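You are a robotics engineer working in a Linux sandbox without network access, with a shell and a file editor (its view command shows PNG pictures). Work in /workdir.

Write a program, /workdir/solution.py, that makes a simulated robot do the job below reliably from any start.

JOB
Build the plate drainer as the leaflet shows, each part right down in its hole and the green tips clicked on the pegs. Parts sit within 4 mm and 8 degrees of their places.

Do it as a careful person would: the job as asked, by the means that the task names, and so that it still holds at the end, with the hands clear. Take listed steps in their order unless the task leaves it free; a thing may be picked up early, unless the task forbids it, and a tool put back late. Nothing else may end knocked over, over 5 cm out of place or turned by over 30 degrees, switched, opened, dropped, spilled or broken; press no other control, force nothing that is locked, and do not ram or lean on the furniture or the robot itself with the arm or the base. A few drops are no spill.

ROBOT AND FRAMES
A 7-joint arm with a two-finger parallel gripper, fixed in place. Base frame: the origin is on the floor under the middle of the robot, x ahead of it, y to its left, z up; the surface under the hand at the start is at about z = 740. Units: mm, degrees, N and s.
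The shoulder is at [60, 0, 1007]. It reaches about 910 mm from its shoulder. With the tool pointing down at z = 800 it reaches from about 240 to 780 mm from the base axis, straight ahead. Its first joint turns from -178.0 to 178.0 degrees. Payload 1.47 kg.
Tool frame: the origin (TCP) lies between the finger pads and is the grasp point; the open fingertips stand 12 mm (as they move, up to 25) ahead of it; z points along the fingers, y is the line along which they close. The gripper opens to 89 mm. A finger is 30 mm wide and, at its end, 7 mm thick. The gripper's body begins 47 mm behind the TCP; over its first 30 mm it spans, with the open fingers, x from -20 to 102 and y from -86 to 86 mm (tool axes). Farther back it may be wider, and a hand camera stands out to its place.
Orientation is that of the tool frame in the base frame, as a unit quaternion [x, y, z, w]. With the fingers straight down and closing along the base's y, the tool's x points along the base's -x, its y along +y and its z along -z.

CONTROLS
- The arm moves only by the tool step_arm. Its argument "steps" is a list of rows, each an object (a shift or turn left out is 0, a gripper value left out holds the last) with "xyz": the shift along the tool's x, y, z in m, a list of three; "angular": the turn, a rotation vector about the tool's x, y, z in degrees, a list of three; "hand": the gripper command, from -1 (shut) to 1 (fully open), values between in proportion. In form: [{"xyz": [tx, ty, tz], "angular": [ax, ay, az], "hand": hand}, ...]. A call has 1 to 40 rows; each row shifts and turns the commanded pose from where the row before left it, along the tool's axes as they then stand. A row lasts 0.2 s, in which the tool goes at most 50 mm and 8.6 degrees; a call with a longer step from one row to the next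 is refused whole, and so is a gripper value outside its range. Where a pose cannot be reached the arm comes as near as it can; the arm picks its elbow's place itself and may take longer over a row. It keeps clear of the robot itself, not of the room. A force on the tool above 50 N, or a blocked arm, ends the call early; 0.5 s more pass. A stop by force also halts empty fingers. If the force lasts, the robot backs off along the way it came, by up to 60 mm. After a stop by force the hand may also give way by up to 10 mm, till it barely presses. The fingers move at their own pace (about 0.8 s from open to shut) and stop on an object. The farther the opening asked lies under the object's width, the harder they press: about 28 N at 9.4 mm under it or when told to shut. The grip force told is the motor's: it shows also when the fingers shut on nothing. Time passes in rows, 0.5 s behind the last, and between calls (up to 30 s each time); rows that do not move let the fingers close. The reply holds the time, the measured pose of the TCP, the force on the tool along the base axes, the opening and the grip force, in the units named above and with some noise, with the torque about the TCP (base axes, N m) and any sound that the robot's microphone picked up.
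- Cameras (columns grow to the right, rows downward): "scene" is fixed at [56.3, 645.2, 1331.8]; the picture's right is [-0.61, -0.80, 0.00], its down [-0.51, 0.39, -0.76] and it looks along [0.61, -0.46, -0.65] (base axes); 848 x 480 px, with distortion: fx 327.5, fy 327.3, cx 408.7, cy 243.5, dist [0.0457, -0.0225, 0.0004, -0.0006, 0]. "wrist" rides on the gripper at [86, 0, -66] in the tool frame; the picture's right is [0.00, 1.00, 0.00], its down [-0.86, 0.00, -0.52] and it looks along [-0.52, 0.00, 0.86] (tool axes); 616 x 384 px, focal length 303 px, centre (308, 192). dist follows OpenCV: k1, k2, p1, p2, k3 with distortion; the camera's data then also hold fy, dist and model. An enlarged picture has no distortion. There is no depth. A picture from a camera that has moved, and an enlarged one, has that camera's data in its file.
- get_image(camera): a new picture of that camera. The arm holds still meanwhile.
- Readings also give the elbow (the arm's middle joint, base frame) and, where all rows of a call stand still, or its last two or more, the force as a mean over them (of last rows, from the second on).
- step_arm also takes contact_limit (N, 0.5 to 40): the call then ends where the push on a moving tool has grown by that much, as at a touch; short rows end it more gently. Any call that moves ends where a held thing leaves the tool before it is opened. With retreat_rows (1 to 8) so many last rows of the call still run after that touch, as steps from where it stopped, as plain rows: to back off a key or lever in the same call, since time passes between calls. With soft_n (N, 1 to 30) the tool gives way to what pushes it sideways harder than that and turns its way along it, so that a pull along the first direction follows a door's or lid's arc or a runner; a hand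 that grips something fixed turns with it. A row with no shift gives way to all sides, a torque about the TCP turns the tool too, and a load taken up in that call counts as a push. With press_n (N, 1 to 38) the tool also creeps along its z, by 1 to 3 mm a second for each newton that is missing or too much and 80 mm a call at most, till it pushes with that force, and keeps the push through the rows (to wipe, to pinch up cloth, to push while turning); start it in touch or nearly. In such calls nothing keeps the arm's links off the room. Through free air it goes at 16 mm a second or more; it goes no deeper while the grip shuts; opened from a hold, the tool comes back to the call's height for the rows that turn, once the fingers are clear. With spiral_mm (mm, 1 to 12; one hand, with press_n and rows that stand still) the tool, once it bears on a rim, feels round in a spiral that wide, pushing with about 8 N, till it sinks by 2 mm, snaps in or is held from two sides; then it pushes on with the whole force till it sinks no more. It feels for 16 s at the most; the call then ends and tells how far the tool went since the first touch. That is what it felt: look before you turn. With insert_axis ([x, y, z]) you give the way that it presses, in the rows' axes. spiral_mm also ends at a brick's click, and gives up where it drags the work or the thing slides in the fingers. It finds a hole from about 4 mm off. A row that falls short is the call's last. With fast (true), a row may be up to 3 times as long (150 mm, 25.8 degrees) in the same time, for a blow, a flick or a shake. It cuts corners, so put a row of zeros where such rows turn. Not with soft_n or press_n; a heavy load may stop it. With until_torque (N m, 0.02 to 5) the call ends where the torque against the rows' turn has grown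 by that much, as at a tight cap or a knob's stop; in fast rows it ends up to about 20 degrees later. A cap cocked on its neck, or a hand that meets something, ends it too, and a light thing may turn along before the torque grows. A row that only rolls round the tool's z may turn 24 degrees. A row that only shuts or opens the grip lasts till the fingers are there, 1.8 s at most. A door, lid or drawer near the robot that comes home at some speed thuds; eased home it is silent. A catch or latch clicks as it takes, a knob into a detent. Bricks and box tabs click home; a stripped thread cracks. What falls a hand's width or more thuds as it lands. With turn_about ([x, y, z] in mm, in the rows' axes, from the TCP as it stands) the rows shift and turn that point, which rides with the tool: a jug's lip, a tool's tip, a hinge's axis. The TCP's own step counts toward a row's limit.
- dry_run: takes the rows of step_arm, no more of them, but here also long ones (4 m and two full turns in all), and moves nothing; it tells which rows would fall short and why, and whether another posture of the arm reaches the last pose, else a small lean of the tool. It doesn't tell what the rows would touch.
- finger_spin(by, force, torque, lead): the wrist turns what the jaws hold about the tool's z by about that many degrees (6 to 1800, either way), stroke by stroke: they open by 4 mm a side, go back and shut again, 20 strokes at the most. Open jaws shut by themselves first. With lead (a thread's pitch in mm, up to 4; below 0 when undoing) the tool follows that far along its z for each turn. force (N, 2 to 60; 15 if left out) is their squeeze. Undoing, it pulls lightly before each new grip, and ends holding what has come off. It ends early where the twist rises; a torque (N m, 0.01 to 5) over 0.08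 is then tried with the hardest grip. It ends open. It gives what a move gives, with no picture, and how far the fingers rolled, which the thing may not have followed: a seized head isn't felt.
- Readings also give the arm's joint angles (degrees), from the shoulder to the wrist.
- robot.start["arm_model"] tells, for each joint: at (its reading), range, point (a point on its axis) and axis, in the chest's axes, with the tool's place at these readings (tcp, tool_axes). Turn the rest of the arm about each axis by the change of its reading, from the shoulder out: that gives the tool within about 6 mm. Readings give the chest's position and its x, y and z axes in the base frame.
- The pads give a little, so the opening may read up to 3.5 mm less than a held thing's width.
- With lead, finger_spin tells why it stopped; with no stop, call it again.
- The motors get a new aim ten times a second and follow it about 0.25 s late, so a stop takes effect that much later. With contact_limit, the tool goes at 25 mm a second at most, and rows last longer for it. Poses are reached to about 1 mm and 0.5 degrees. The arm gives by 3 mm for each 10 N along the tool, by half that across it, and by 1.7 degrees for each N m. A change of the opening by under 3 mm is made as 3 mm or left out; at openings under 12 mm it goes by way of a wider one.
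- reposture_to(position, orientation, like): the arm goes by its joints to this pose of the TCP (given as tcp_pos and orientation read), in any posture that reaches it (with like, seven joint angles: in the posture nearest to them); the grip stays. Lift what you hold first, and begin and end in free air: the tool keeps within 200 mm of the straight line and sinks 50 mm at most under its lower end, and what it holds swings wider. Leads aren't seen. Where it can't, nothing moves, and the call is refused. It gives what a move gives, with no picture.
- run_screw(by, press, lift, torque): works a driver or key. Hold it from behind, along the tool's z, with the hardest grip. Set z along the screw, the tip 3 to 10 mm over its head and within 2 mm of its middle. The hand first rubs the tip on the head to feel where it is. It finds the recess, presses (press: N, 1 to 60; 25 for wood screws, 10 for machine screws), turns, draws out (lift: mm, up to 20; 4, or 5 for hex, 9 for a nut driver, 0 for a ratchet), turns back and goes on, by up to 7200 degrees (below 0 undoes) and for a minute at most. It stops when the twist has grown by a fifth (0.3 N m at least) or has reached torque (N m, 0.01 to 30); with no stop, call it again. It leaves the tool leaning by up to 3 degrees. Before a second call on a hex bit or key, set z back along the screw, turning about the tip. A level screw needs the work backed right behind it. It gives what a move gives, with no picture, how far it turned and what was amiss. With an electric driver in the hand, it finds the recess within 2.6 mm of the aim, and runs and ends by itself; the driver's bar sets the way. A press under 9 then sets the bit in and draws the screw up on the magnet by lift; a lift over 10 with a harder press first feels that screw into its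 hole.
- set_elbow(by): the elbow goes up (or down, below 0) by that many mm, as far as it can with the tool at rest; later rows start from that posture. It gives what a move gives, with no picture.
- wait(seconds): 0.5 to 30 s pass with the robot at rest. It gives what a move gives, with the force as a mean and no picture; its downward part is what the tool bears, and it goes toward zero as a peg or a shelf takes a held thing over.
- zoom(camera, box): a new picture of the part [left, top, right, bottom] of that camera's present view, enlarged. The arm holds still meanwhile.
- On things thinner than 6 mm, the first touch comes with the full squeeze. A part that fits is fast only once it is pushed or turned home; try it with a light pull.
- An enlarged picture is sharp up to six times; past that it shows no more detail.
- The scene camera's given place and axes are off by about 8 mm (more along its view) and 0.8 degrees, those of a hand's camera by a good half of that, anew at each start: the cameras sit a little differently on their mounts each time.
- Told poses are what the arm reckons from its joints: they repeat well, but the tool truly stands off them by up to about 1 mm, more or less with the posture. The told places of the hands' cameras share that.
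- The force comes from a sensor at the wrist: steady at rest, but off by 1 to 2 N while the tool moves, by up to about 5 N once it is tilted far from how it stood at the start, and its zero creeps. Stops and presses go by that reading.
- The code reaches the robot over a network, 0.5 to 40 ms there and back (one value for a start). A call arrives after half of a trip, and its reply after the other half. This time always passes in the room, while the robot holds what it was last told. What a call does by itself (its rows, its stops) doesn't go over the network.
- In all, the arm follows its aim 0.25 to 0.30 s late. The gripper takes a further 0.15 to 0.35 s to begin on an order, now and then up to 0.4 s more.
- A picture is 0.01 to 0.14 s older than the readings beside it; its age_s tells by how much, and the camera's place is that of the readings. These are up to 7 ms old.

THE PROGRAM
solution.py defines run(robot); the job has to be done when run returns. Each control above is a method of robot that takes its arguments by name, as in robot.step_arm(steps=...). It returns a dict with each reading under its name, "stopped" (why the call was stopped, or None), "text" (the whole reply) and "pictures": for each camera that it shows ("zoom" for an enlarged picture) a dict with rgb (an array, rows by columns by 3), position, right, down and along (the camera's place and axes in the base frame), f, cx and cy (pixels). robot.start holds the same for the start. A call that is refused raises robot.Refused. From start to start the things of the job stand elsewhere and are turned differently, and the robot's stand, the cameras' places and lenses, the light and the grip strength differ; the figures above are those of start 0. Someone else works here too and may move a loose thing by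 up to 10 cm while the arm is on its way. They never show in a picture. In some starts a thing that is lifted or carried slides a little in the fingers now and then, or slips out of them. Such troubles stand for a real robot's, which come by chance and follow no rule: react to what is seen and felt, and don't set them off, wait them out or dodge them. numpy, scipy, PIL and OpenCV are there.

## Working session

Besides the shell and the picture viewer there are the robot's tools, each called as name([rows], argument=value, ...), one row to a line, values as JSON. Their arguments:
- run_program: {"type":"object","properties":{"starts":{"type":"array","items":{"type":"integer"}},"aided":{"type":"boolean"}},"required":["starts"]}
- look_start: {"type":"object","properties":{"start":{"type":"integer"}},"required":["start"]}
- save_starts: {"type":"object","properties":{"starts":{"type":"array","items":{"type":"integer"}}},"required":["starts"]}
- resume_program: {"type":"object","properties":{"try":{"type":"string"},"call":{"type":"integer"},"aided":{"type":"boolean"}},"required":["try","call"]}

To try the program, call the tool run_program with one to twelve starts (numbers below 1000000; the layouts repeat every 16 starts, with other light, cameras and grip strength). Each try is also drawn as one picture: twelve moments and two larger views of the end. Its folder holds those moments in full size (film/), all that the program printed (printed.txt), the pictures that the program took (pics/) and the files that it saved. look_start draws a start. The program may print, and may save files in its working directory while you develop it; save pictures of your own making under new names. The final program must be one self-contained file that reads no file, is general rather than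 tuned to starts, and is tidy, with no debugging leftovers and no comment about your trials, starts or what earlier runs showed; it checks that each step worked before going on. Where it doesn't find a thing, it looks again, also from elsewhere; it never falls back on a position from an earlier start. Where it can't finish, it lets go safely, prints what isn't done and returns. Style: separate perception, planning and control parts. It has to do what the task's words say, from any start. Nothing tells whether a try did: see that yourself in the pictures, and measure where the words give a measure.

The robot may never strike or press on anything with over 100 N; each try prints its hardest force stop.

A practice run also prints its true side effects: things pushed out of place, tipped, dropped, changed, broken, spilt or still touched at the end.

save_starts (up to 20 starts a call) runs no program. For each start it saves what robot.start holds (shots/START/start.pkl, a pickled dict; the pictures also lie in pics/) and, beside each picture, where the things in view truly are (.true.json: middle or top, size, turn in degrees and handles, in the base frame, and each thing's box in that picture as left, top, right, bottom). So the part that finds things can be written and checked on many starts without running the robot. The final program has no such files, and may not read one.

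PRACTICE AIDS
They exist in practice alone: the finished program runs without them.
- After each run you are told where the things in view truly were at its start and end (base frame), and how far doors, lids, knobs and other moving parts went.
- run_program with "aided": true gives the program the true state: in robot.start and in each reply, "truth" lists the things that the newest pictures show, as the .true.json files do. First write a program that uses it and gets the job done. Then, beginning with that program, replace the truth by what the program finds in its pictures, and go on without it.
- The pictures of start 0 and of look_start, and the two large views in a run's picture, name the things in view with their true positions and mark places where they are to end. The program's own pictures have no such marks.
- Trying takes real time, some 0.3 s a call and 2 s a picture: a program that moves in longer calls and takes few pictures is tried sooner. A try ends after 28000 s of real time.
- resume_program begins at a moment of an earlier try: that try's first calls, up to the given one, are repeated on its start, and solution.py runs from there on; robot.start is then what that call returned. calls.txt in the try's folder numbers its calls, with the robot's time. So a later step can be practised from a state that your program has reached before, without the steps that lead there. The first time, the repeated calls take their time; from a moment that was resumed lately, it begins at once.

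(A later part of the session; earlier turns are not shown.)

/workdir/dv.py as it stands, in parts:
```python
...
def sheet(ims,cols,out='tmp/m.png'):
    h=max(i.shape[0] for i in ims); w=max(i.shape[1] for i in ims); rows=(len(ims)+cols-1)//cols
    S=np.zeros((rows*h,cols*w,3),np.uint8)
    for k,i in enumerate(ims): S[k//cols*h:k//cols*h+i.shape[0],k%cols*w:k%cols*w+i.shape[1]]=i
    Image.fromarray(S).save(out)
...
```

View /workdir/runs/036_start112/film.png

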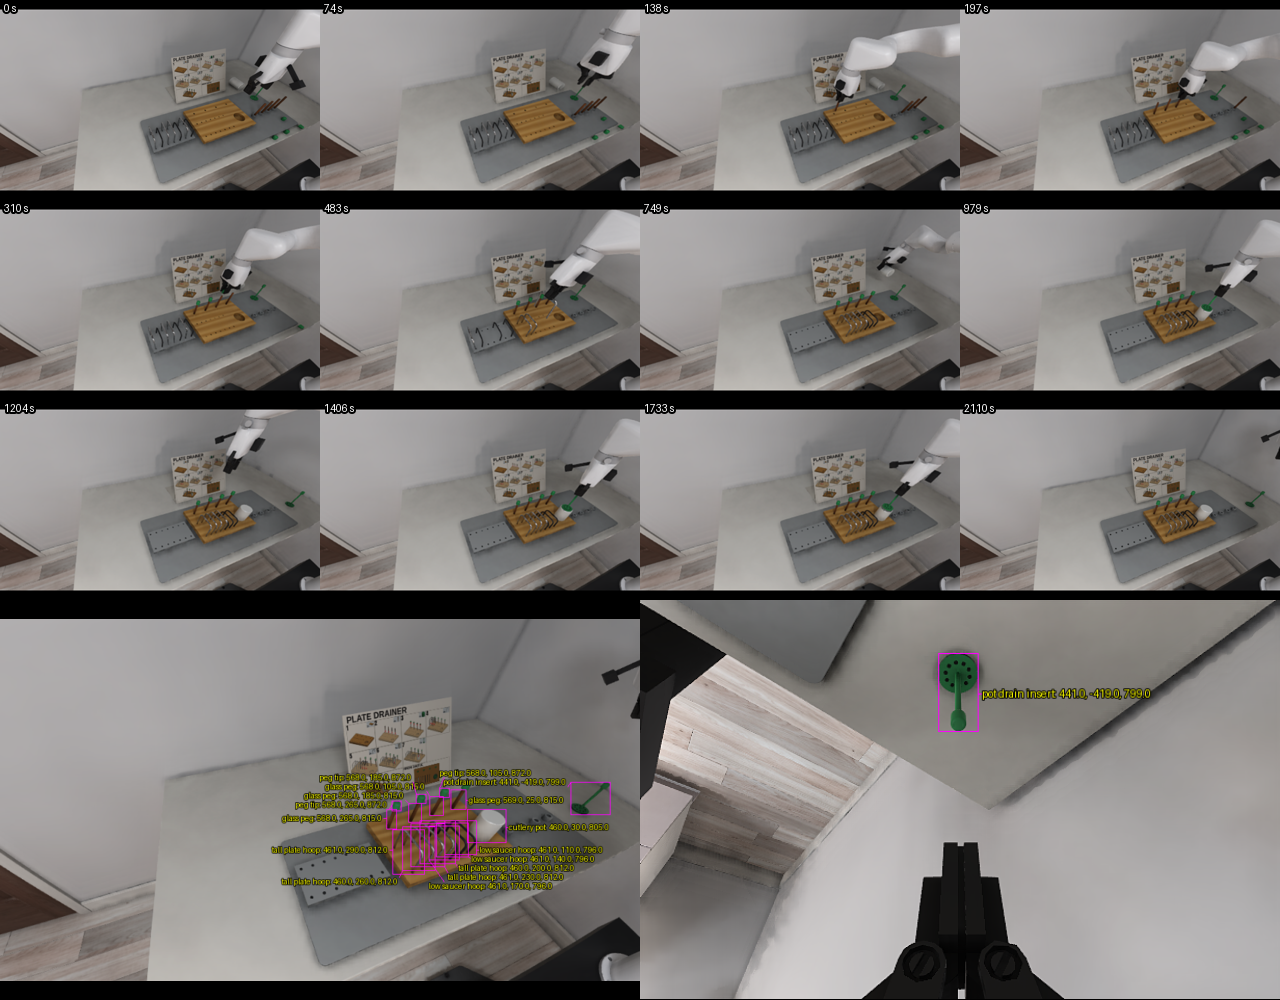

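```bash
cd /workdir && ls runs/036_start112/ | grep -i "pot_\|insert_" | grep jpg | head -24; cat dv.py | head -40; cat src/20_kit.py
```

```text
o062_pot_inspect0.jpg
o062_pot_inspect1.jpg
o063_pot_pick0.jpg
o064_pot_inspect0.jpg
o064_pot_inspect1.jpg
o065_pot_pick0.jpg
o066_pot_seat0.jpg
o067_pot_check0.jpg
o068_insert_pick0.jpg
o069_insert_seat0.jpg
o070_insert_seat0.jpg
o071_insert_seat0.jpg
o072_insert_seat0.jpg
o073_insert_seat0.jpg
o074_insert_hunt0.jpg
o074_insert_hunt1.jpg
o074_insert_hunt2.jpg
o075_insert_inspect0.jpg
o075_insert_inspect1.jpg
o076_insert_pick0.jpg
o077_insert_seat0.jpg
o078_insert_seat0.jpg
o079_insert_seat0.jpg
o080_insert_seat0.jpg
import json,glob,pickle,os,time,sys
import numpy as np,cv2
from PIL import Image
from sol import *
np.set_printoptions(precision=2,suppress=True,linewidth=150)
class Cam:
    def __init__(s,error=None,white=None):
        s.error=np.eye(4) if error is None else error; s.white=np.ones(3,np.float32) if white is None else white
def pic(png):
    j=json.load(open(png[:-4]+'.json')); j=dict(j); j['rgb']=np.array(Image.open(png).convert('RGB')); return j
def mkview(t,cam):
    rgb,told,f,c,op=t
    return View(dict(rgb=rgb,right=told[:3,0],down=told[:3,1],along=told[:3,2],position=told[:3,3],f=f,cx=c[0]+.5,cy=c[1]+.5),cam,op)
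def survey(path):
    d=pickle.load(open(path,'rb')); cam=Cam(d['error'],d['white'])
    return d['board'],cam,[mkview(t,cam) for t in d['views']]
def draw(view,items,scale=2,crop=None,floor=None):
    im=cv2.resize(view.rgb.astype(np.uint8),None,fx=scale,fy=scale,interpolation=cv2.INTER_CUBIC)
    for kind,pose,col in items:
        _,px,n,w=view.expect(kind.outline,pose,floor)
        for p in px[w>0]:
            q=((p+.5)*scale-.5); cv2.circle(im,(int(round(q[0])),int(round(q[1]))),0 if scale<3 else 1,col,-1)
    if crop is not None:
        c=(view.project(crop[0])+.5)*scale; r=crop[1]
        im=cv2.getRectSubPix(im,(2*r,2*r),(float(c[0]),float(c[1])))
    return im
def sheet(ims,cols,out='tmp/m.png'):
    h=max(i.shape[0] for i in ims); w=max(i.shape[1] for i in ims); rows=(len(ims)+cols-1)//cols
    S=np.zeros((rows*h,cols*w,3),np.uint8)
    for k,i in enumerate(ims): S[k//cols*h:k//cols*h+i.shape[0],k%cols*w:k%cols*w+i.shape[1]]=i
    Image.fromarray(S).save(out)
NAMES={'cutlery pot':'pot','pot drain insert':'insert','peg tip':'tip','glass peg':'peg','tall plate hoop':'tall hoop','low saucer hoop':'low hoop'}
def truth(st):
    t=json.load(open(glob.glob(f'shots/{st%16}/pics/*scene.true.json')[0]))
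    t=t.get('things',t) if isinstance(t,dict) else t
    return [(NAMES[x['name']],np.array(x['centre']),x['tilt'],x['yaw']) for x in t if x['name'] in NAMES]
def nearest(st,kind,pose):
    m=place(pose,kind.middle); c=[(length(x[1]-m),m-x[1],x[2]) for x in truth(st) if x[0]==kind.name]
    return min(c,key=lambda a:a[0])[1:] if c else None
def offline(st,path=None,cls=None):
# =============================================================================
# The kit and the hand: sizes and shapes
# =============================================================================

TABLE_GUESS = 740.0
BOARD_HALF = np.array([105.0, 170.0])
BOARD_THICKNESS = 26.0
# The part of the table round the board in which the hand may work; walls stand beyond.
WORK_LOW, WORK_HIGH = np.array([-260.0, -720.0]), np.array([500.0, 720.0])
MAT_HALF = np.array([165.0, 440.0])
MAT_THICKNESS = 10.0
HOLE_DEPTH, RECESS_RADIUS = 18.5, 29.3
HOOP_HALF, WIRE = 40.0, 6.0
HOLDER_HEIGHT = 16.0
RACK_PITCH, RACK_HALF = 33.0, np.array([57.0, 116.0])
LEAFLET_HALF, LEAFLET_HEIGHT, LEAFLET_SLOPE = 210.0, 297.0, 60.0

# Seats in the board's frame: origin amid its top, x toward the peg row, y away from the recess.
PEG_SEATS = [(68.0, y) for y in (-120.0, -40.0, 40.0, 120.0)]
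HOOP_SEATS = [(-40.0, 145.0 - 30.0 * i) for i in range(7)]
POT_SEAT = (-40.0, -115.0)
HOOP_HOLES = [(x + side * HOOP_HALF, y) for x, y in HOOP_SEATS for side in (-1, 1)]
HOLES = np.array([(x, y, 0.0) for x, y in HOOP_HOLES + PEG_SEATS])

DOWN = turn(X, 180.0)
CAMERA_IN_TOOL = pose_from([(0, 1, 0), (-0.856, 0, -0.517), (-0.517, 0, 0.856)], (86.5, 0, -66.7))
FIELD_OF_VIEW = np.array([0.95, 0.6])  # tangents, across and down the picture
WIDEST = 88.8
PAD_HALF = 15.0


def fingertip(opening):
    """How far the fingertips stand ahead of the TCP; the fingers swing on 55 mm links."""
    return np.sqrt(55.0 ** 2 - (opening / 2 - 8.2) ** 2) - 29.4


def finger_boxes(opening):
    """Pads first, then the bars and links behind them, as (low, high) corners in the tool frame."""
    gap, tip = opening / 2, fingertip(opening)
    boxes = []
    for half, inner, outer, back, front in ((PAD_HALF, gap, gap + 7, 42, 0), (9, gap + 7, gap + 14.5, 40, 11),
                                            (15, gap, gap + 18, 58, 36), (15, gap, gap + 35, 66, 52),
                                            (12, 0, gap + 55, 105, 62)):
        boxes += [((-half, inner, tip - back), (half, outer, tip - front)),
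                  ((-half, -outer, tip - back), (half, -inner, tip - front))]
    return np.array(boxes, float)


BODY_BOXES = np.array([((-27, -58, -100), (27, 58, -47)), ((-40, -58, -170), (40, 58, -100)),
                       ((66, -16, -90), (108, 16, -46)), ((30, -8, -145), (85, 8, -75)),
                       ((-68, -25, -160), (-35, 25, -90)), ((-50, -50, -290), (50, 50, -170))], float)


class Grasp:
    """A way to hold a part: the tool's pose in the part's frame, the width held and the opening
    with which the fingers come and go. The pads bear about a point on a rod of the part. To its
    cost comes that of a poor view when the part is to be seated."""

    def __init__(self, pose, width, opening, cost=0.0, point=NOWHERE, rod=Z, poor_view=0.0):
        self.pose, self.width, self.opening, self.cost = pose, width, opening, cost
        self.point, self.rod, self.poor_view = point, rod, poor_view

    def narrowed(self):
        narrow = copy(self)
        narrow.opening, narrow.cost = self.width + 6, self.cost + 4
        return narrow


def end_grasps(level, width, opening, sideways=(0,), cost=0.0):
    """Hold something round along z from above, with the fingertips down to level."""
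    return [Grasp(shift(level * Z) @ DOWN @ turn(Y, tilt) @ shift((aside, 0, -fingertip(width))), width, opening,
                  cost + abs(tilt) / 30 + abs(aside) / 10, (level + 10) * Z)
            for tilt, aside in lattice((0, -15, 15, -30, 30), sideways)]


def side_grasps(level, width, opening, depth, cost=0.0, tilts=(45, 60, 75, 90, 105, 120, 135, 150)):
    """Hold something round along z about level, the pads' leading corner depth past its axis.
    The tool is tilted from the z axis, with its camera to either side."""
    grasps = []
    for tilt, flip in lattice(tilts, (0, 180)):
        sin, cos = np.sin(np.radians(tilt)), np.cos(np.radians(tilt))
        # The axis crosses the pad from its leading side edge to its end, or to its other side edge.
        start = depth * cos / sin
        end = -np.copysign(min(depth * sin / max(abs(cos), 1e-6), 2 * PAD_HALF / sin - abs(start)), cos)
        corner = np.array([-depth, 0, level - (start + end) / 2])
        pad_end = corner + np.copysign(PAD_HALF, cos) * np.array([cos, 0, -sin])
        pose = shift(pad_end) @ DOWN @ turn(Y, -tilt) @ turn(Z, flip) @ shift((0, 0, -fingertip(width)))
        grasps.append(Grasp(pose, width, opening, cost + tilt / 30, level * Z))
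    return grasps


def hoop_grasps(height, wire):
    """By the bar, best rolled so that the camera sees both feet; else by a leg, best with the camera looking
    down along it. A flat hoop has to be taken with the very ends of the fingers."""
    grasps, bar, shallow = [], (height - wire / 2) * Z, wire / 2 - 0.8
    for roll, cost in ((10, 2.5), (20, 0.0), (32, 0.5), (45, 1.2), (60, 5.0), (90, 7.0), (120, 7.0), (150, 7.0)):
        for side, pitch in lattice((-1, 1), (-30, -15, 0, 15, 30) if roll < 50 else (-25, 0, 25)):
            pose = shift(bar) @ DOWN @ turn(X, side * roll) @ turn(Y, pitch) @ shift((9.0 - fingertip(wire)) * Z)
            grasps.append(Grasp(pose, wire, wire + 12, cost + abs(pitch) / 20, bar, X))
    rods = [(pose_from([Y, Z, X], bar), 0.0, shallow, 6.0)]
    for level, depth, cost in ((height - 30, shallow, 3.0), (height - 35, 8.0, 2.5), (16, 8.0, 5.0)):
        rods += [(shift(side * HOOP_HALF * X) @ turn(Z, 90.0), level, depth, cost) for side in (-1, 1)]
    for rod, level, depth, cost in rods:
        for grasp in side_grasps(level, wire, wire + 14, depth, cost):
            pose, point = rod @ grasp.pose, place(rod, grasp.point)
            flat_sight = np.clip((angle_between(origin(pose @ CAMERA_IN_TOOL), Z) - 50) / 3, 0, 6)
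            grasps.append(Grasp(pose, wire, grasp.opening, grasp.cost, point, axis_z(rod), flat_sight))
    return grasps


def balls_along(corners, radius):
    points = along(corners, radius * 1.5)[0]
    return np.column_stack([points, np.full(len(points), radius)])


def balls_round(radius, height, size):
    points = circle(radius - size, height, int(4 * radius / size))
    return np.column_stack([points, np.full(len(points), size)])


class Bore:
    """The hollow at one end of a part. At the inner radius it is darker than at the outer, by over the gloom."""

    def __init__(self, end, inner, outer, gloom):
        self.end, self.inner, self.outer, self.gloom = end, inner, outer, gloom


class Kind:
    """A kind of thing. A part's frame has z up and its origin under the part as it stands.

    Its outline is for seeing it and its balls for keeping clear of it. The marks are heights on
    its axis at which it has its colour; its stances are the ways it can rest on a level top. Its
    shank holds points along a straight stretch of it, which runs along z. A part of wire also has
    a centre line and a finish. For tight places, each grasp is also there with a narrow opening.
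    """

    def __init__(self, name, outline, height=0.0, balls=None, grasps=(), lying=None, colour=None, marks=(),
                 spins=np.arange(0, 360, 15), feet=((0, 0, 0),), shank=(), bore=None, wire=None, finish=None):
        self.name, self.outline, self.height, self.balls = name, outline, height, balls
        self.colour, self.marks, self.bore = colour, np.outer(marks, Z), bore
        self.spins, self.feet = turn(Z, spins), np.array(feet, float)
        self.round, self.shank = len(spins) > 2, np.reshape(shank, (-1, 3))
        self.rough, self.wire, self.finish = outline.thinned(90), wire, finish
        self.middle = np.array([0, 0, height / 2])
        self.size = length(outline.point - self.middle).max()
        self.standing, self.inverted = np.eye(4), shift(height * Z) @ DOWN
        self.lying = None if lying is None else lying @ shift(-self.middle)
        grasps = list(filter(self.fits_hand, grasps))
        for grasp in grasps:
            grasp.poor_view += 0.0 if self.shows_feet(grasp) else 8.0
        self.grasps = sorted(grasps + [grasp.narrowed() for grasp in grasps], key=lambda grasp: grasp.cost)

    def shows_feet(self, grasp):
        local = place(inverse(grasp.pose @ CAMERA_IN_TOOL), self.feet)
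        return (abs(local[:, :2]) < FIELD_OF_VIEW * local[:, 2:]).all()

    def fits_hand(self, grasp):
        centres = place(inverse(grasp.pose), self.balls[:, :3])
        return all((box_distance(centres, low, high) > self.balls[:, 3] + margin).all()
                   for boxes, margin in ((BODY_BOXES, 4.0), (finger_boxes(grasp.width), -0.8))
                   for low, high in boxes)


def make_peg(radius=5.0, height=115.0):
    outline = (Outline.rod([(0, 0, 3), (0, 0, height - 3)], radius, 3.0)
               + Outline.rim(radius - 0.3, height, Z, 24, 2.0) + Outline.rim(radius - 0.3, 0, -Z, 24, 2.0))
    grasps = end_grasps(height - 28, 2 * radius, 28.0)
    for level, cost in ((height - 25, 0.0), (height / 2, 3.0), (height - 9, 5.0)):
        grasps += side_grasps(level, 2 * radius, 28.0, radius - 1.0, cost)
    return Kind("peg", outline, height, balls_along([(0, 0, 1), (0, 0, height - 1)], radius), grasps,
                shift((0, 0, radius)) @ turn(Y, 90.0), "brown", (35, 70, 105),
                shank=lattice([0], [0], span(15, height / 2, 5)))


def make_tip(radius=9.5, height=21.8, rounding=5.5):
    outline = (Outline.rod([(0, 0, 1), (0, 0, height - rounding)], radius, 1.5)
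               + Outline.rim(radius, height, Z, 32, rounding) + Outline.rim(radius, 0, -Z, 32, 1.0))
    balls = np.vstack([[(0, 0, height - radius, radius)], balls_round(radius, 2.5, 2.5)])
    grasps = side_grasps(9.0, 2 * radius, 36.0, radius - 2.0)
    for level, cost in ((5.0, 0.0), (11.5, 3.0)):
        grasps += end_grasps(level, 2 * radius, 36.0, (0, -7, 7, -11, 11), cost)
    for level in (-5.0, 2.0, 16.0, 22.0):
        grasps += side_grasps(level, 2 * radius, 36.0, radius - 2.0, 4.0, tilts=[90])
    return Kind("tip", outline, height, balls, grasps, shift((0, 0, radius)) @ turn(Y, 90.0), "green", (6, 15),
                bore=Bore(0.0, 2.0, 7.5, 0.4))


def make_hoop(name, height, finish, radius=WIRE / 2, bend=16.5, taper=4.0):
    quarter = np.radians(np.linspace(0, 90, 7))
    corner = np.column_stack([HOOP_HALF - bend + bend * np.cos(quarter), 0 * quarter,
                              height - radius - bend + bend * np.sin(quarter)])
    half = np.vstack([[(HOOP_HALF, 0, taper - 1)], corner])
    wire = np.vstack([half, half[::-1] * (-1, 1, 1)])
    outline, feet = Outline.rod(wire, radius, 3.0), [(-HOOP_HALF, 0, 0), (HOOP_HALF, 0, 0)]
    point = Outline.rim(radius, taper, -Z, 16, bend=(0, 21)) + Outline.rim(radius / 2, 0, -Z, 12, bend=(21, 90))
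    for foot in feet:
        outline += point.moved(shift(foot))
    return Kind(name, outline, height, balls_along(wire, radius), hoop_grasps(height, 2 * radius),
                shift((0, 0, radius)) @ turn(X, 90.0), spins=(0, 180), feet=feet,
                shank=lattice([HOOP_HALF], [0], span(10, height - 28, 6)), wire=Outline.of(*along(wire, 4.0)),
                finish=finish)


def make_pot(radius=29.0, height=95.0, wall=3.0):
    outline = (Outline.rod([(0, 0, 3), (0, 0, height)], radius, 4.0) + Outline.rim(radius, 0, -Z, 40, 2.5)
               + Outline.rim(radius, height, Z, 40) + Outline.ring(radius - wall, height, Z, 32))
    balls = [balls_round(radius, level, 3.0) for level in (3.0, height - 3)]
    balls += [balls_round(radius, level, 5.0) for level in span(14, height - 14, 12)]
    grasps = (end_grasps(height - 32, 2 * radius, 82.0) + side_grasps(height - 25, 2 * radius, 82.0, 14.0)
              + side_grasps(28.0, 2 * radius, 82.0, 14.0, cost=2.0))
    return Kind("pot", outline, height, np.vstack(balls), grasps, shift((0, 0, radius)) @ turn(Y, 90.0),
                bore=Bore(height, radius - wall - 5, radius - wall / 2, 0.15))


def make_insert(radius=24.5, height=118.0, stem=3.5, knob=8.0, neck=98.0, disc=3.0):
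    outline = (Outline.rim(radius, 0, -Z, 40) + Outline.rim(radius, disc, Z, 40)
               + Outline.rod([(0, 0, 25), (0, 0, neck - 5)], stem, 4.0) + Outline.rim(knob, neck, -Z, 20, 2.0)
               + Outline.rod([(0, 0, neck + 2), (0, 0, height - 3)], knob, 3.0)
               + Outline.rim(knob, height, Z, 20, 3.0))
    balls = np.vstack([balls_round(radius, 3.0, 3.0), balls_along([(0, 0, 3), (0, 0, neck)], stem),
                       [(0, 0, neck + knob, knob), (0, 0, height - knob, knob)]])
    grasps = side_grasps(height - 10, 2 * knob, 40.0, knob - 2.0) + side_grasps(50.0, 2 * stem, 32.0, 9.0, cost=2.0)
    # From the side, the fingers would hide the pot's mouth and come very near its rim.
    for grasp in grasps:
        grasp.poor_view = 14.0
    grasps += end_grasps(neck + 2, 2 * knob, 40.0)
    droop = np.degrees(np.arcsin((radius - knob) / (height - 5)))
    return Kind("insert", outline, height, balls, grasps,
                shift((0, 0, (radius + knob) / 2 - 0.3)) @ turn(Y, 90.0 + droop), "green", (2, height - 10),
                shank=lattice([0], [0], span(20, neck - 10, 6)))


def make_board():
    outline = Outline.rectangle(-BOARD_HALF, BOARD_HALF, 12.0) + Outline.ring(RECESS_RADIUS, 0, Z, 24, POT_SEAT)
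    for centres, radius in ((HOOP_HOLES, 3.6), (PEG_SEATS, 5.4)):
        for centre in centres:
            outline += Outline.ring(radius, 0, Z, 10, centre)
    return Kind("board", outline)


PEG, TIP, POT, INSERT = make_peg(), make_tip(), make_pot(), make_insert()
TALL_HOOP, LOW_HOOP = make_hoop("tall hoop", 108.0, "shiny"), make_hoop("low hoop", 76.0, "black")
KIT = {PEG: 4, INSERT: 1, POT: 1, TIP: 4, TALL_HOOP: 4, LOW_HOOP: 3}
HELD_UPRIGHT = (PEG, TALL_HOOP, LOW_HOOP)
BOARD = make_board()
MAT = Kind("mat", Outline.rectangle(-MAT_HALF, MAT_HALF, 20.0))
LEAFLET = Kind("leaflet", Outline.rectangle((-LEAFLET_HALF, 0), (LEAFLET_HALF, LEAFLET_HEIGHT), 15.0))


class Seat:
    """A place for a part. Its mouth lies on the board or on the part in the host seat, and the
    part goes in by depth."""

    def __init__(self, name, kind, mouth, depth=HOLE_DEPTH, host=None):
        self.name, self.kind, self.mouth, self.depth, self.host = name, kind, mouth, depth, host
        self.part = None


def leaflet_steps():
    """The seats, in the leaflet's order."""
    pegs = [Seat(f"peg {i + 1}", PEG, (*spot, 0)) for i, spot in enumerate(PEG_SEATS[::-1])]
    tips = [Seat(f"tip {i + 1}", TIP, (0, 0, PEG.height), 12.5, peg) for i, peg in enumerate(pegs)]
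    hoops = [Seat(f"hoop {i + 1}", TALL_HOOP if i < 4 else LOW_HOOP, (*spot, 0)) for i, spot in enumerate(HOOP_SEATS)]
    pot = Seat("pot", POT, (*POT_SEAT, 0))
    return pegs + tips + hoops + [pot, Seat("insert", INSERT, (0, 0, POT.height), 89.0, pot)]
```

```bash
cd /workdir && python3 - <<'P'
from dv import *
ims=[np.array(Image.open('runs/036_start112/'+n).resize((616,384))) for n in ['o062_pot_inspect0.jpg','o062_pot_inspect1.jpg','o063_pot_pick0.jpg','o064_pot_inspect0.jpg','o064_pot_inspect1.jpg','o065_pot_pick0.jpg','o067_pot_check0.jpg','o069_insert_seat0.jpg']]
sheet(ims,2)
P
cat src/60_job.py
```

```text
# =============================================================================
# The job
# =============================================================================

TOUCH, FEEL, FIRM_FEEL = 6.0, 4.0, 7.0
PUSHES, CLICK_PUSHES, FINGERTIP_PUSHES = (8.0, 14.0), (14.0, 17.0, 20.0), (16.0, 22.0, 28.0, 34.0)
PROUD, SLIGHT_LEAN = 2.4, 1.0
# How far to the side of a mouth a part is tried; before each group of tries there is a new look.
PECKS = [[(0, 0)], [(0, 0)] * 2] + [circle(radius, 0, 3)[:, :2] for radius in (0.7, 1.3, -1.3)]
# Where to look for parts, in the board's frame: the mat's ends, then the rest of the table.
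AREAS = [(-10, -320), (-10, 310), (200, -380), (-60, 0), (200, 380), (0, -560), (0, 560)]


class Surveyor(Mover):
    """Carries the camera about and keeps the room's picture up to date."""

    def __init__(self, robot):
        super().__init__(robot)
        self.start = robot.start
        self.camera = Camera(robot, self.arm)

    def look_from_round(self, target, distance, count, margin=None, axis=None):
        """Pictures of the target from so many sides; with an axis, the first looks along it as nearly as it can."""
        views = []
        for _ in range(count):
            tool = self.room.viewpoint(self.arm.aim, target, distance, self.arm.opening,
                                       [origin(view.pose) for view in views], None if views else axis)
            if tool is not None and self.try_travel(tool):
                views.append(self.camera.look_at(target[None], margin) if margin else self.camera.look())
        return views

    def find_board(self):
        room, level = self.room, TABLE_GUESS + MAT_THICKNESS + BOARD_THICKNESS
        # Until the table has been seen, the hand stays above anything that may stand on it.
        room.fixtures = [Slab(shift((0, 0, level)), (-3000, -3000, -50), (3000, 3000, 110))]
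        self.arm.grip(12.0)
        seen = recognise_board(self.camera.whole, level)
        hints = [spot for name in ("wrist", "scene") for spot in wood_centres(self.start["pictures"][name], level)]
        hints += [place(shift(self.kinematics.shoulder * (1, 1, 0)) @ turn(Z, bearing), (470, 0, level))
                  for bearing in (0, 40, 80, 120, -40, -80, -120)]
        while seen is None and hints:
            spot = hints.pop(0)
            if length((spot - self.kinematics.shoulder)[:2]) < 750:
                for view in self.look_from_round(spot, 380, 1):
                    seen = recognise_board(view, level)
        if seen is None:
            raise Trouble("the board was not found")
        board, side, sightings = seen[0], np.sign(self.kinematics.twist(self.arm.aim)), []
        for twist, tilt, distance in ((120, 0, 350), (75, 25, 450), (25, -12, 340), (-15, 20, 260), (-70, 5, 400),
                                      (-20, 0, 380), (20, 15, 300), (50, 0, 400)):
            tool = looking_at(origin(board), distance, self.kinematics.bearing(board) + side * twist, tilt)
            if len(sightings) < 5 and np.isfinite(room.costs(tool[None, None], 12.0)[0]) and self.try_travel(tool):
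                view = self.camera.look()
                seen = recognise_board(view, level)
                sightings += [(view, *seen[1:])] if seen else []
        if len(sightings) < 3:
            raise Trouble("the board's holes show in too few pictures")
        views = [sighting[0] for sighting in sightings]
        self.camera.white = white_of(views)
        room.board = calibrate(sightings, board, self.camera)
        for view in views:
            view.forget()
        return views

    def map_table(self, views):
        """Enters the table, the mat, the board and the leaflet's stand in the room."""
        room, board = self.room, self.room.board
        room.table_level = board[2, 3] - BOARD_THICKNESS - MAT_THICKNESS
        mat = Slab(find_mat(views, board).pose, (*-MAT_HALF, -MAT_THICKNESS), (*MAT_HALF, 0))
        room.supports = [mat, BoardSlab(board)]
        room.fixtures += [Slab(board, (left, near, -50), (3000, far, 3000)) for left, near, far in
                          ((WORK_HIGH[0], -3000, 3000), (-3000, -3000, WORK_LOW[1]), (-3000, WORK_HIGH[1], 3000))]
        leaflet = find_leaflet(views, board)
        if leaflet.quality > GOOD_FIT:
            room.fixtures.append(Slab(leaflet.pose, (-LEAFLET_HALF - 5, -10, -150),
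                                      (LEAFLET_HALF + 5, LEAFLET_HEIGHT + 5, 5)))
        else:
            room.fixtures.append(Slab(board, (BOARD_HALF[0] + 45, -250, -50), (500, 250, 260)))

    def missing(self, kind):
        return KIT[kind] - sum(part.kind is kind for part in self.room.parts)

    def is_new(self, fit, least=GOOD_FIT):
        spot = place(inverse(self.room.board) @ fit.pose, fit.kind.middle)[:2]
        return (fit.quality > least and fit.views >= 2 and (spot > WORK_LOW).all() and (spot < WORK_HIGH).all()
                and not self.room.is_taken(fit.kind, fit.pose))

    def spot_parts(self, kind, views, centre, radius, step, in_holder=False):
        """Fits of a kind that stand or lie round the centre, the best first."""
        room = self.room
        spots = room.spots(centre, radius, step * (2 if kind is POT else 1))
        square = heading(room.board[:3, 0]) + np.array([0, 90])
        mat = room.table_level + MAT_THICKNESS
        feet = np.minimum(spots, (np.inf, np.inf, mat)) if kind in HELD_UPRIGHT else spots
        guesses = resting_poses(kind, views, feet, kind.standing, [0] if kind.round else square)
        floor = mat + HOLDER_HEIGHT if in_holder else None
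        if in_holder and not kind.round:
            return find_racked_hoops(views, guesses, floor)
        if not in_holder:
            guesses = np.r_[guesses, resting_poses(kind, views, spots, kind.lying, np.arange(0, 360, 15))]
        return discover(kind, views, guesses, step / (1 if kind is POT else 2), 2 * self.missing(kind) + 2, floor)

    def unexplained(self, views, but=None):
        """The pictures without the other parts and the seams on the table, which all look like wire."""
        balls = np.vstack([self.room.balls(but)] + [slab.seam() for slab in self.room.supports])
        return [view.without(balls) for view in views]

    def spot_strays(self, kind, views, centre, radius):
        """Fits of a kind that lie any way at all round the centre, as after a fall; the best first."""
        if len(views) < 2:
            return []
        low, high = centre - radius - 60, centre + radius + 60
        low[2], high[2] = self.room.table_level - 6, self.room.table_level + 160
        if kind.wire:
            self.follow_leans(views, centre, radius + 80)
            views = self.unexplained(views)
            guesses = askew_poses(kind, views, low, high)[:40]
            return fit_wires(kind, views, guesses) if len(guesses) else []
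        fits = self.spot_parts(kind, views, centre, radius, 6.0)
        if len(kind.shank):
            guesses = askew_poses(kind, [view.without(self.room.balls()) for view in views], low, high)
            fits += discover(kind, views, guesses, 3.5, 4, askew=True)
        if kind is TIP:
            fits += discover(kind, views, self.room.perches(), 2.5, 4, askew=True)
        return sorted(fits, key=lambda fit: -fit.quality)

    def follow_leans(self, views, centre, radius, but=None):
        """Hoops have play in their holes: notes how those round the centre lean now."""
        for part in self.room.parts:
            if part is not but and part.in_holder and part.kind.wire and length((part.middle - centre)[:2]) < radius:
                fit = fit_in_holder(part.kind, views, part.pose)
                part.pose = fit.pose if fit.quality > GOOD_FIT + 0.1 else part.pose

    def survey(self):
        room = self.room
        self.map_table(self.find_board())
        seen = {}
        for kind in (PEG, INSERT, POT, TIP, LOW_HOOP):
            for area in AREAS if kind.round else AREAS[1::-1] + AREAS[2:]:
                if self.missing(kind):
                    centre = place(room.board, (*area, 0))
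                    if area not in seen:
                        seen[area] = self.look_from_round(centre, 380, 3)
                    radius = 300 if kind.round else 170
                    for fit in self.spot_parts(kind, seen[area], centre, radius, 6.0, kind in HELD_UPRIGHT):
                        if self.missing(fit.kind) and (self.is_new(fit) or not kind.round):
                            room.parts.append(Part(fit.kind, fit.pose))
        # Now that it is known what stands on the table, the hand may go down between.
        del room.fixtures[0]
        for part in room.parts:
            if part.in_holder and part.kind is PEG:
                foot = shift(origin(part.pose)) @ turn(Z, heading(room.board[:3, 0]))
                room.fixtures.append(Slab(foot, (-11, -11, 0), (11, 11, HOLDER_HEIGHT)))
        racked = np.array([part.pose for part in room.parts if part.in_holder and not part.kind.round])
        if len(racked):
            middle = (*origin(racked).mean(0)[:2], room.table_level + MAT_THICKNESS)
            rack = shift(middle) @ turn(Z, heading(racked[:, :3, 0].mean(0)))
            room.supports.append(Slab(rack, (*-RACK_HALF, 0), (*RACK_HALF, HOLDER_HEIGHT)))

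    def hunt(self, kind, near):
        """Looks for a missing part, first near the place where its foot was and then all over the table."""
        room, near = self.room, np.array([*near[:2], self.room.board[2, 3]])
        centres = [near] + sorted(place(room.board, [(*area, 0) for area in AREAS]), key=lambda c: length(c - near))
        for index, centre in enumerate(centres):
            views, seen = self.look_from_round(centre, 380 if index else 340, 5 if kind.wire else 3), {}
            for fit in self.spot_strays(kind, views, centre, 220 if index else 170):
                part = Part(kind, with_foot_near(kind, fit.pose, near), stray=True)
                if (self.is_new(fit, FAIR_FIT) and len(seen) < 3 and max(seen.values(), default=0) < CLEAR_FIT
                        and all(length(part.middle - other.middle) > 15 for other in seen)):
                    seen[part] = self.inspect(part, views)
            if max(seen.values(), default=0) > GOOD_FIT:
                room.parts.append(max(seen, key=seen.get))
                return

    def track_board(self, views):
        """Follows the board if the pictures show that it has been pushed; tells whether it has."""
        board = self.room.board
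        fit, unmoved = find_board_again(views, board), refine(BOARD, views, board, (0.5, 0.5, 0.3, 0.01, 0.01, 0.1))
        pushed = fit.quality > max(GOOD_FIT, unmoved.quality + 0.1)
        if pushed:
            self.room.move_board(fit.pose)
        return pushed

    def relocate(self, part):
        self.room.parts.remove(part)
        self.track_board(self.look_from_round(origin(self.room.board), 400, 2))
        self.hunt(part.kind, origin(part.pose))

    def fit_fallen_hoop(self, part, views):
        kind, views = part.kind, self.unexplained(views, part)
        fit = fit_wires(kind, views, variants(part.pose, part.pose, (-5, 0, 5), (-5, 0, 5), (-10, 0, 10)))[0]
        flat = self.room.laid_flat(kind, fit.pose)
        return fit if flat is None else fit_wires(kind, views, flat[None], (1, 1, 0, 0, 0, 1))[0]

    def inspect(self, part, earlier=()):
        """Looks closely from several sides at how a part lies; returns the quality of the fit."""
        kind = part.kind
        views = self.look_from_round(part.middle, 220 + kind.size, 4 if kind.wire and not earlier else 2,
                                     kind.size + 20, axis_z(part.pose) if kind.bore else None)
        if not views:
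            return 0.0
        if kind.wire:
            fit = self.fit_fallen_hoop(part, views + list(earlier))
        else:
            fits = self.spot_parts(kind, views, part.middle, 12, 4.0)
            askew = best_fit(kind, views + list(earlier), part.pose[None], 2.5, (5, 5, 5, 8, 8, 8))
            askew = refine(kind, views, askew.pose, (1, 1, 1, 2, 2, 2))
            fit = fits[0] if fits and fits[0].quality > askew.quality - 0.05 else askew
        if is_reversed(kind, views, fit.pose):
            fit = refine(kind, views, fit.pose @ kind.inverted, (2, 2, 1, 2, 2, 2))
        part.pose = self.room.settled(kind, with_foot_near(kind, fit.pose, origin(part.pose)))
        part.seen_closely = True
        return fit.quality if fit.views else 0.0

    def confirm(self, part):
        """Takes a last look at a part from where the hand is, and at the hoops that lean beside it."""
        views = [self.camera.look_at(part.balls()[:, :3], 20.0)]
        self.follow_leans(views, part.middle, 55, part)
        if part.kind.wire and not part.in_holder:
            fit = fit_wires(part.kind, self.unexplained(views, part), part.pose[None], (1, 1, 0, 0, 0, 0.5))[0]
        else:
            fit = (fit_in_holder if part.in_holder else fit_at_rest)(part.kind, views, part.pose)
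        if fit.quality < FAIR_FIT or not fit.views:
            raise Lost(part)
        part.pose = fit.pose
```

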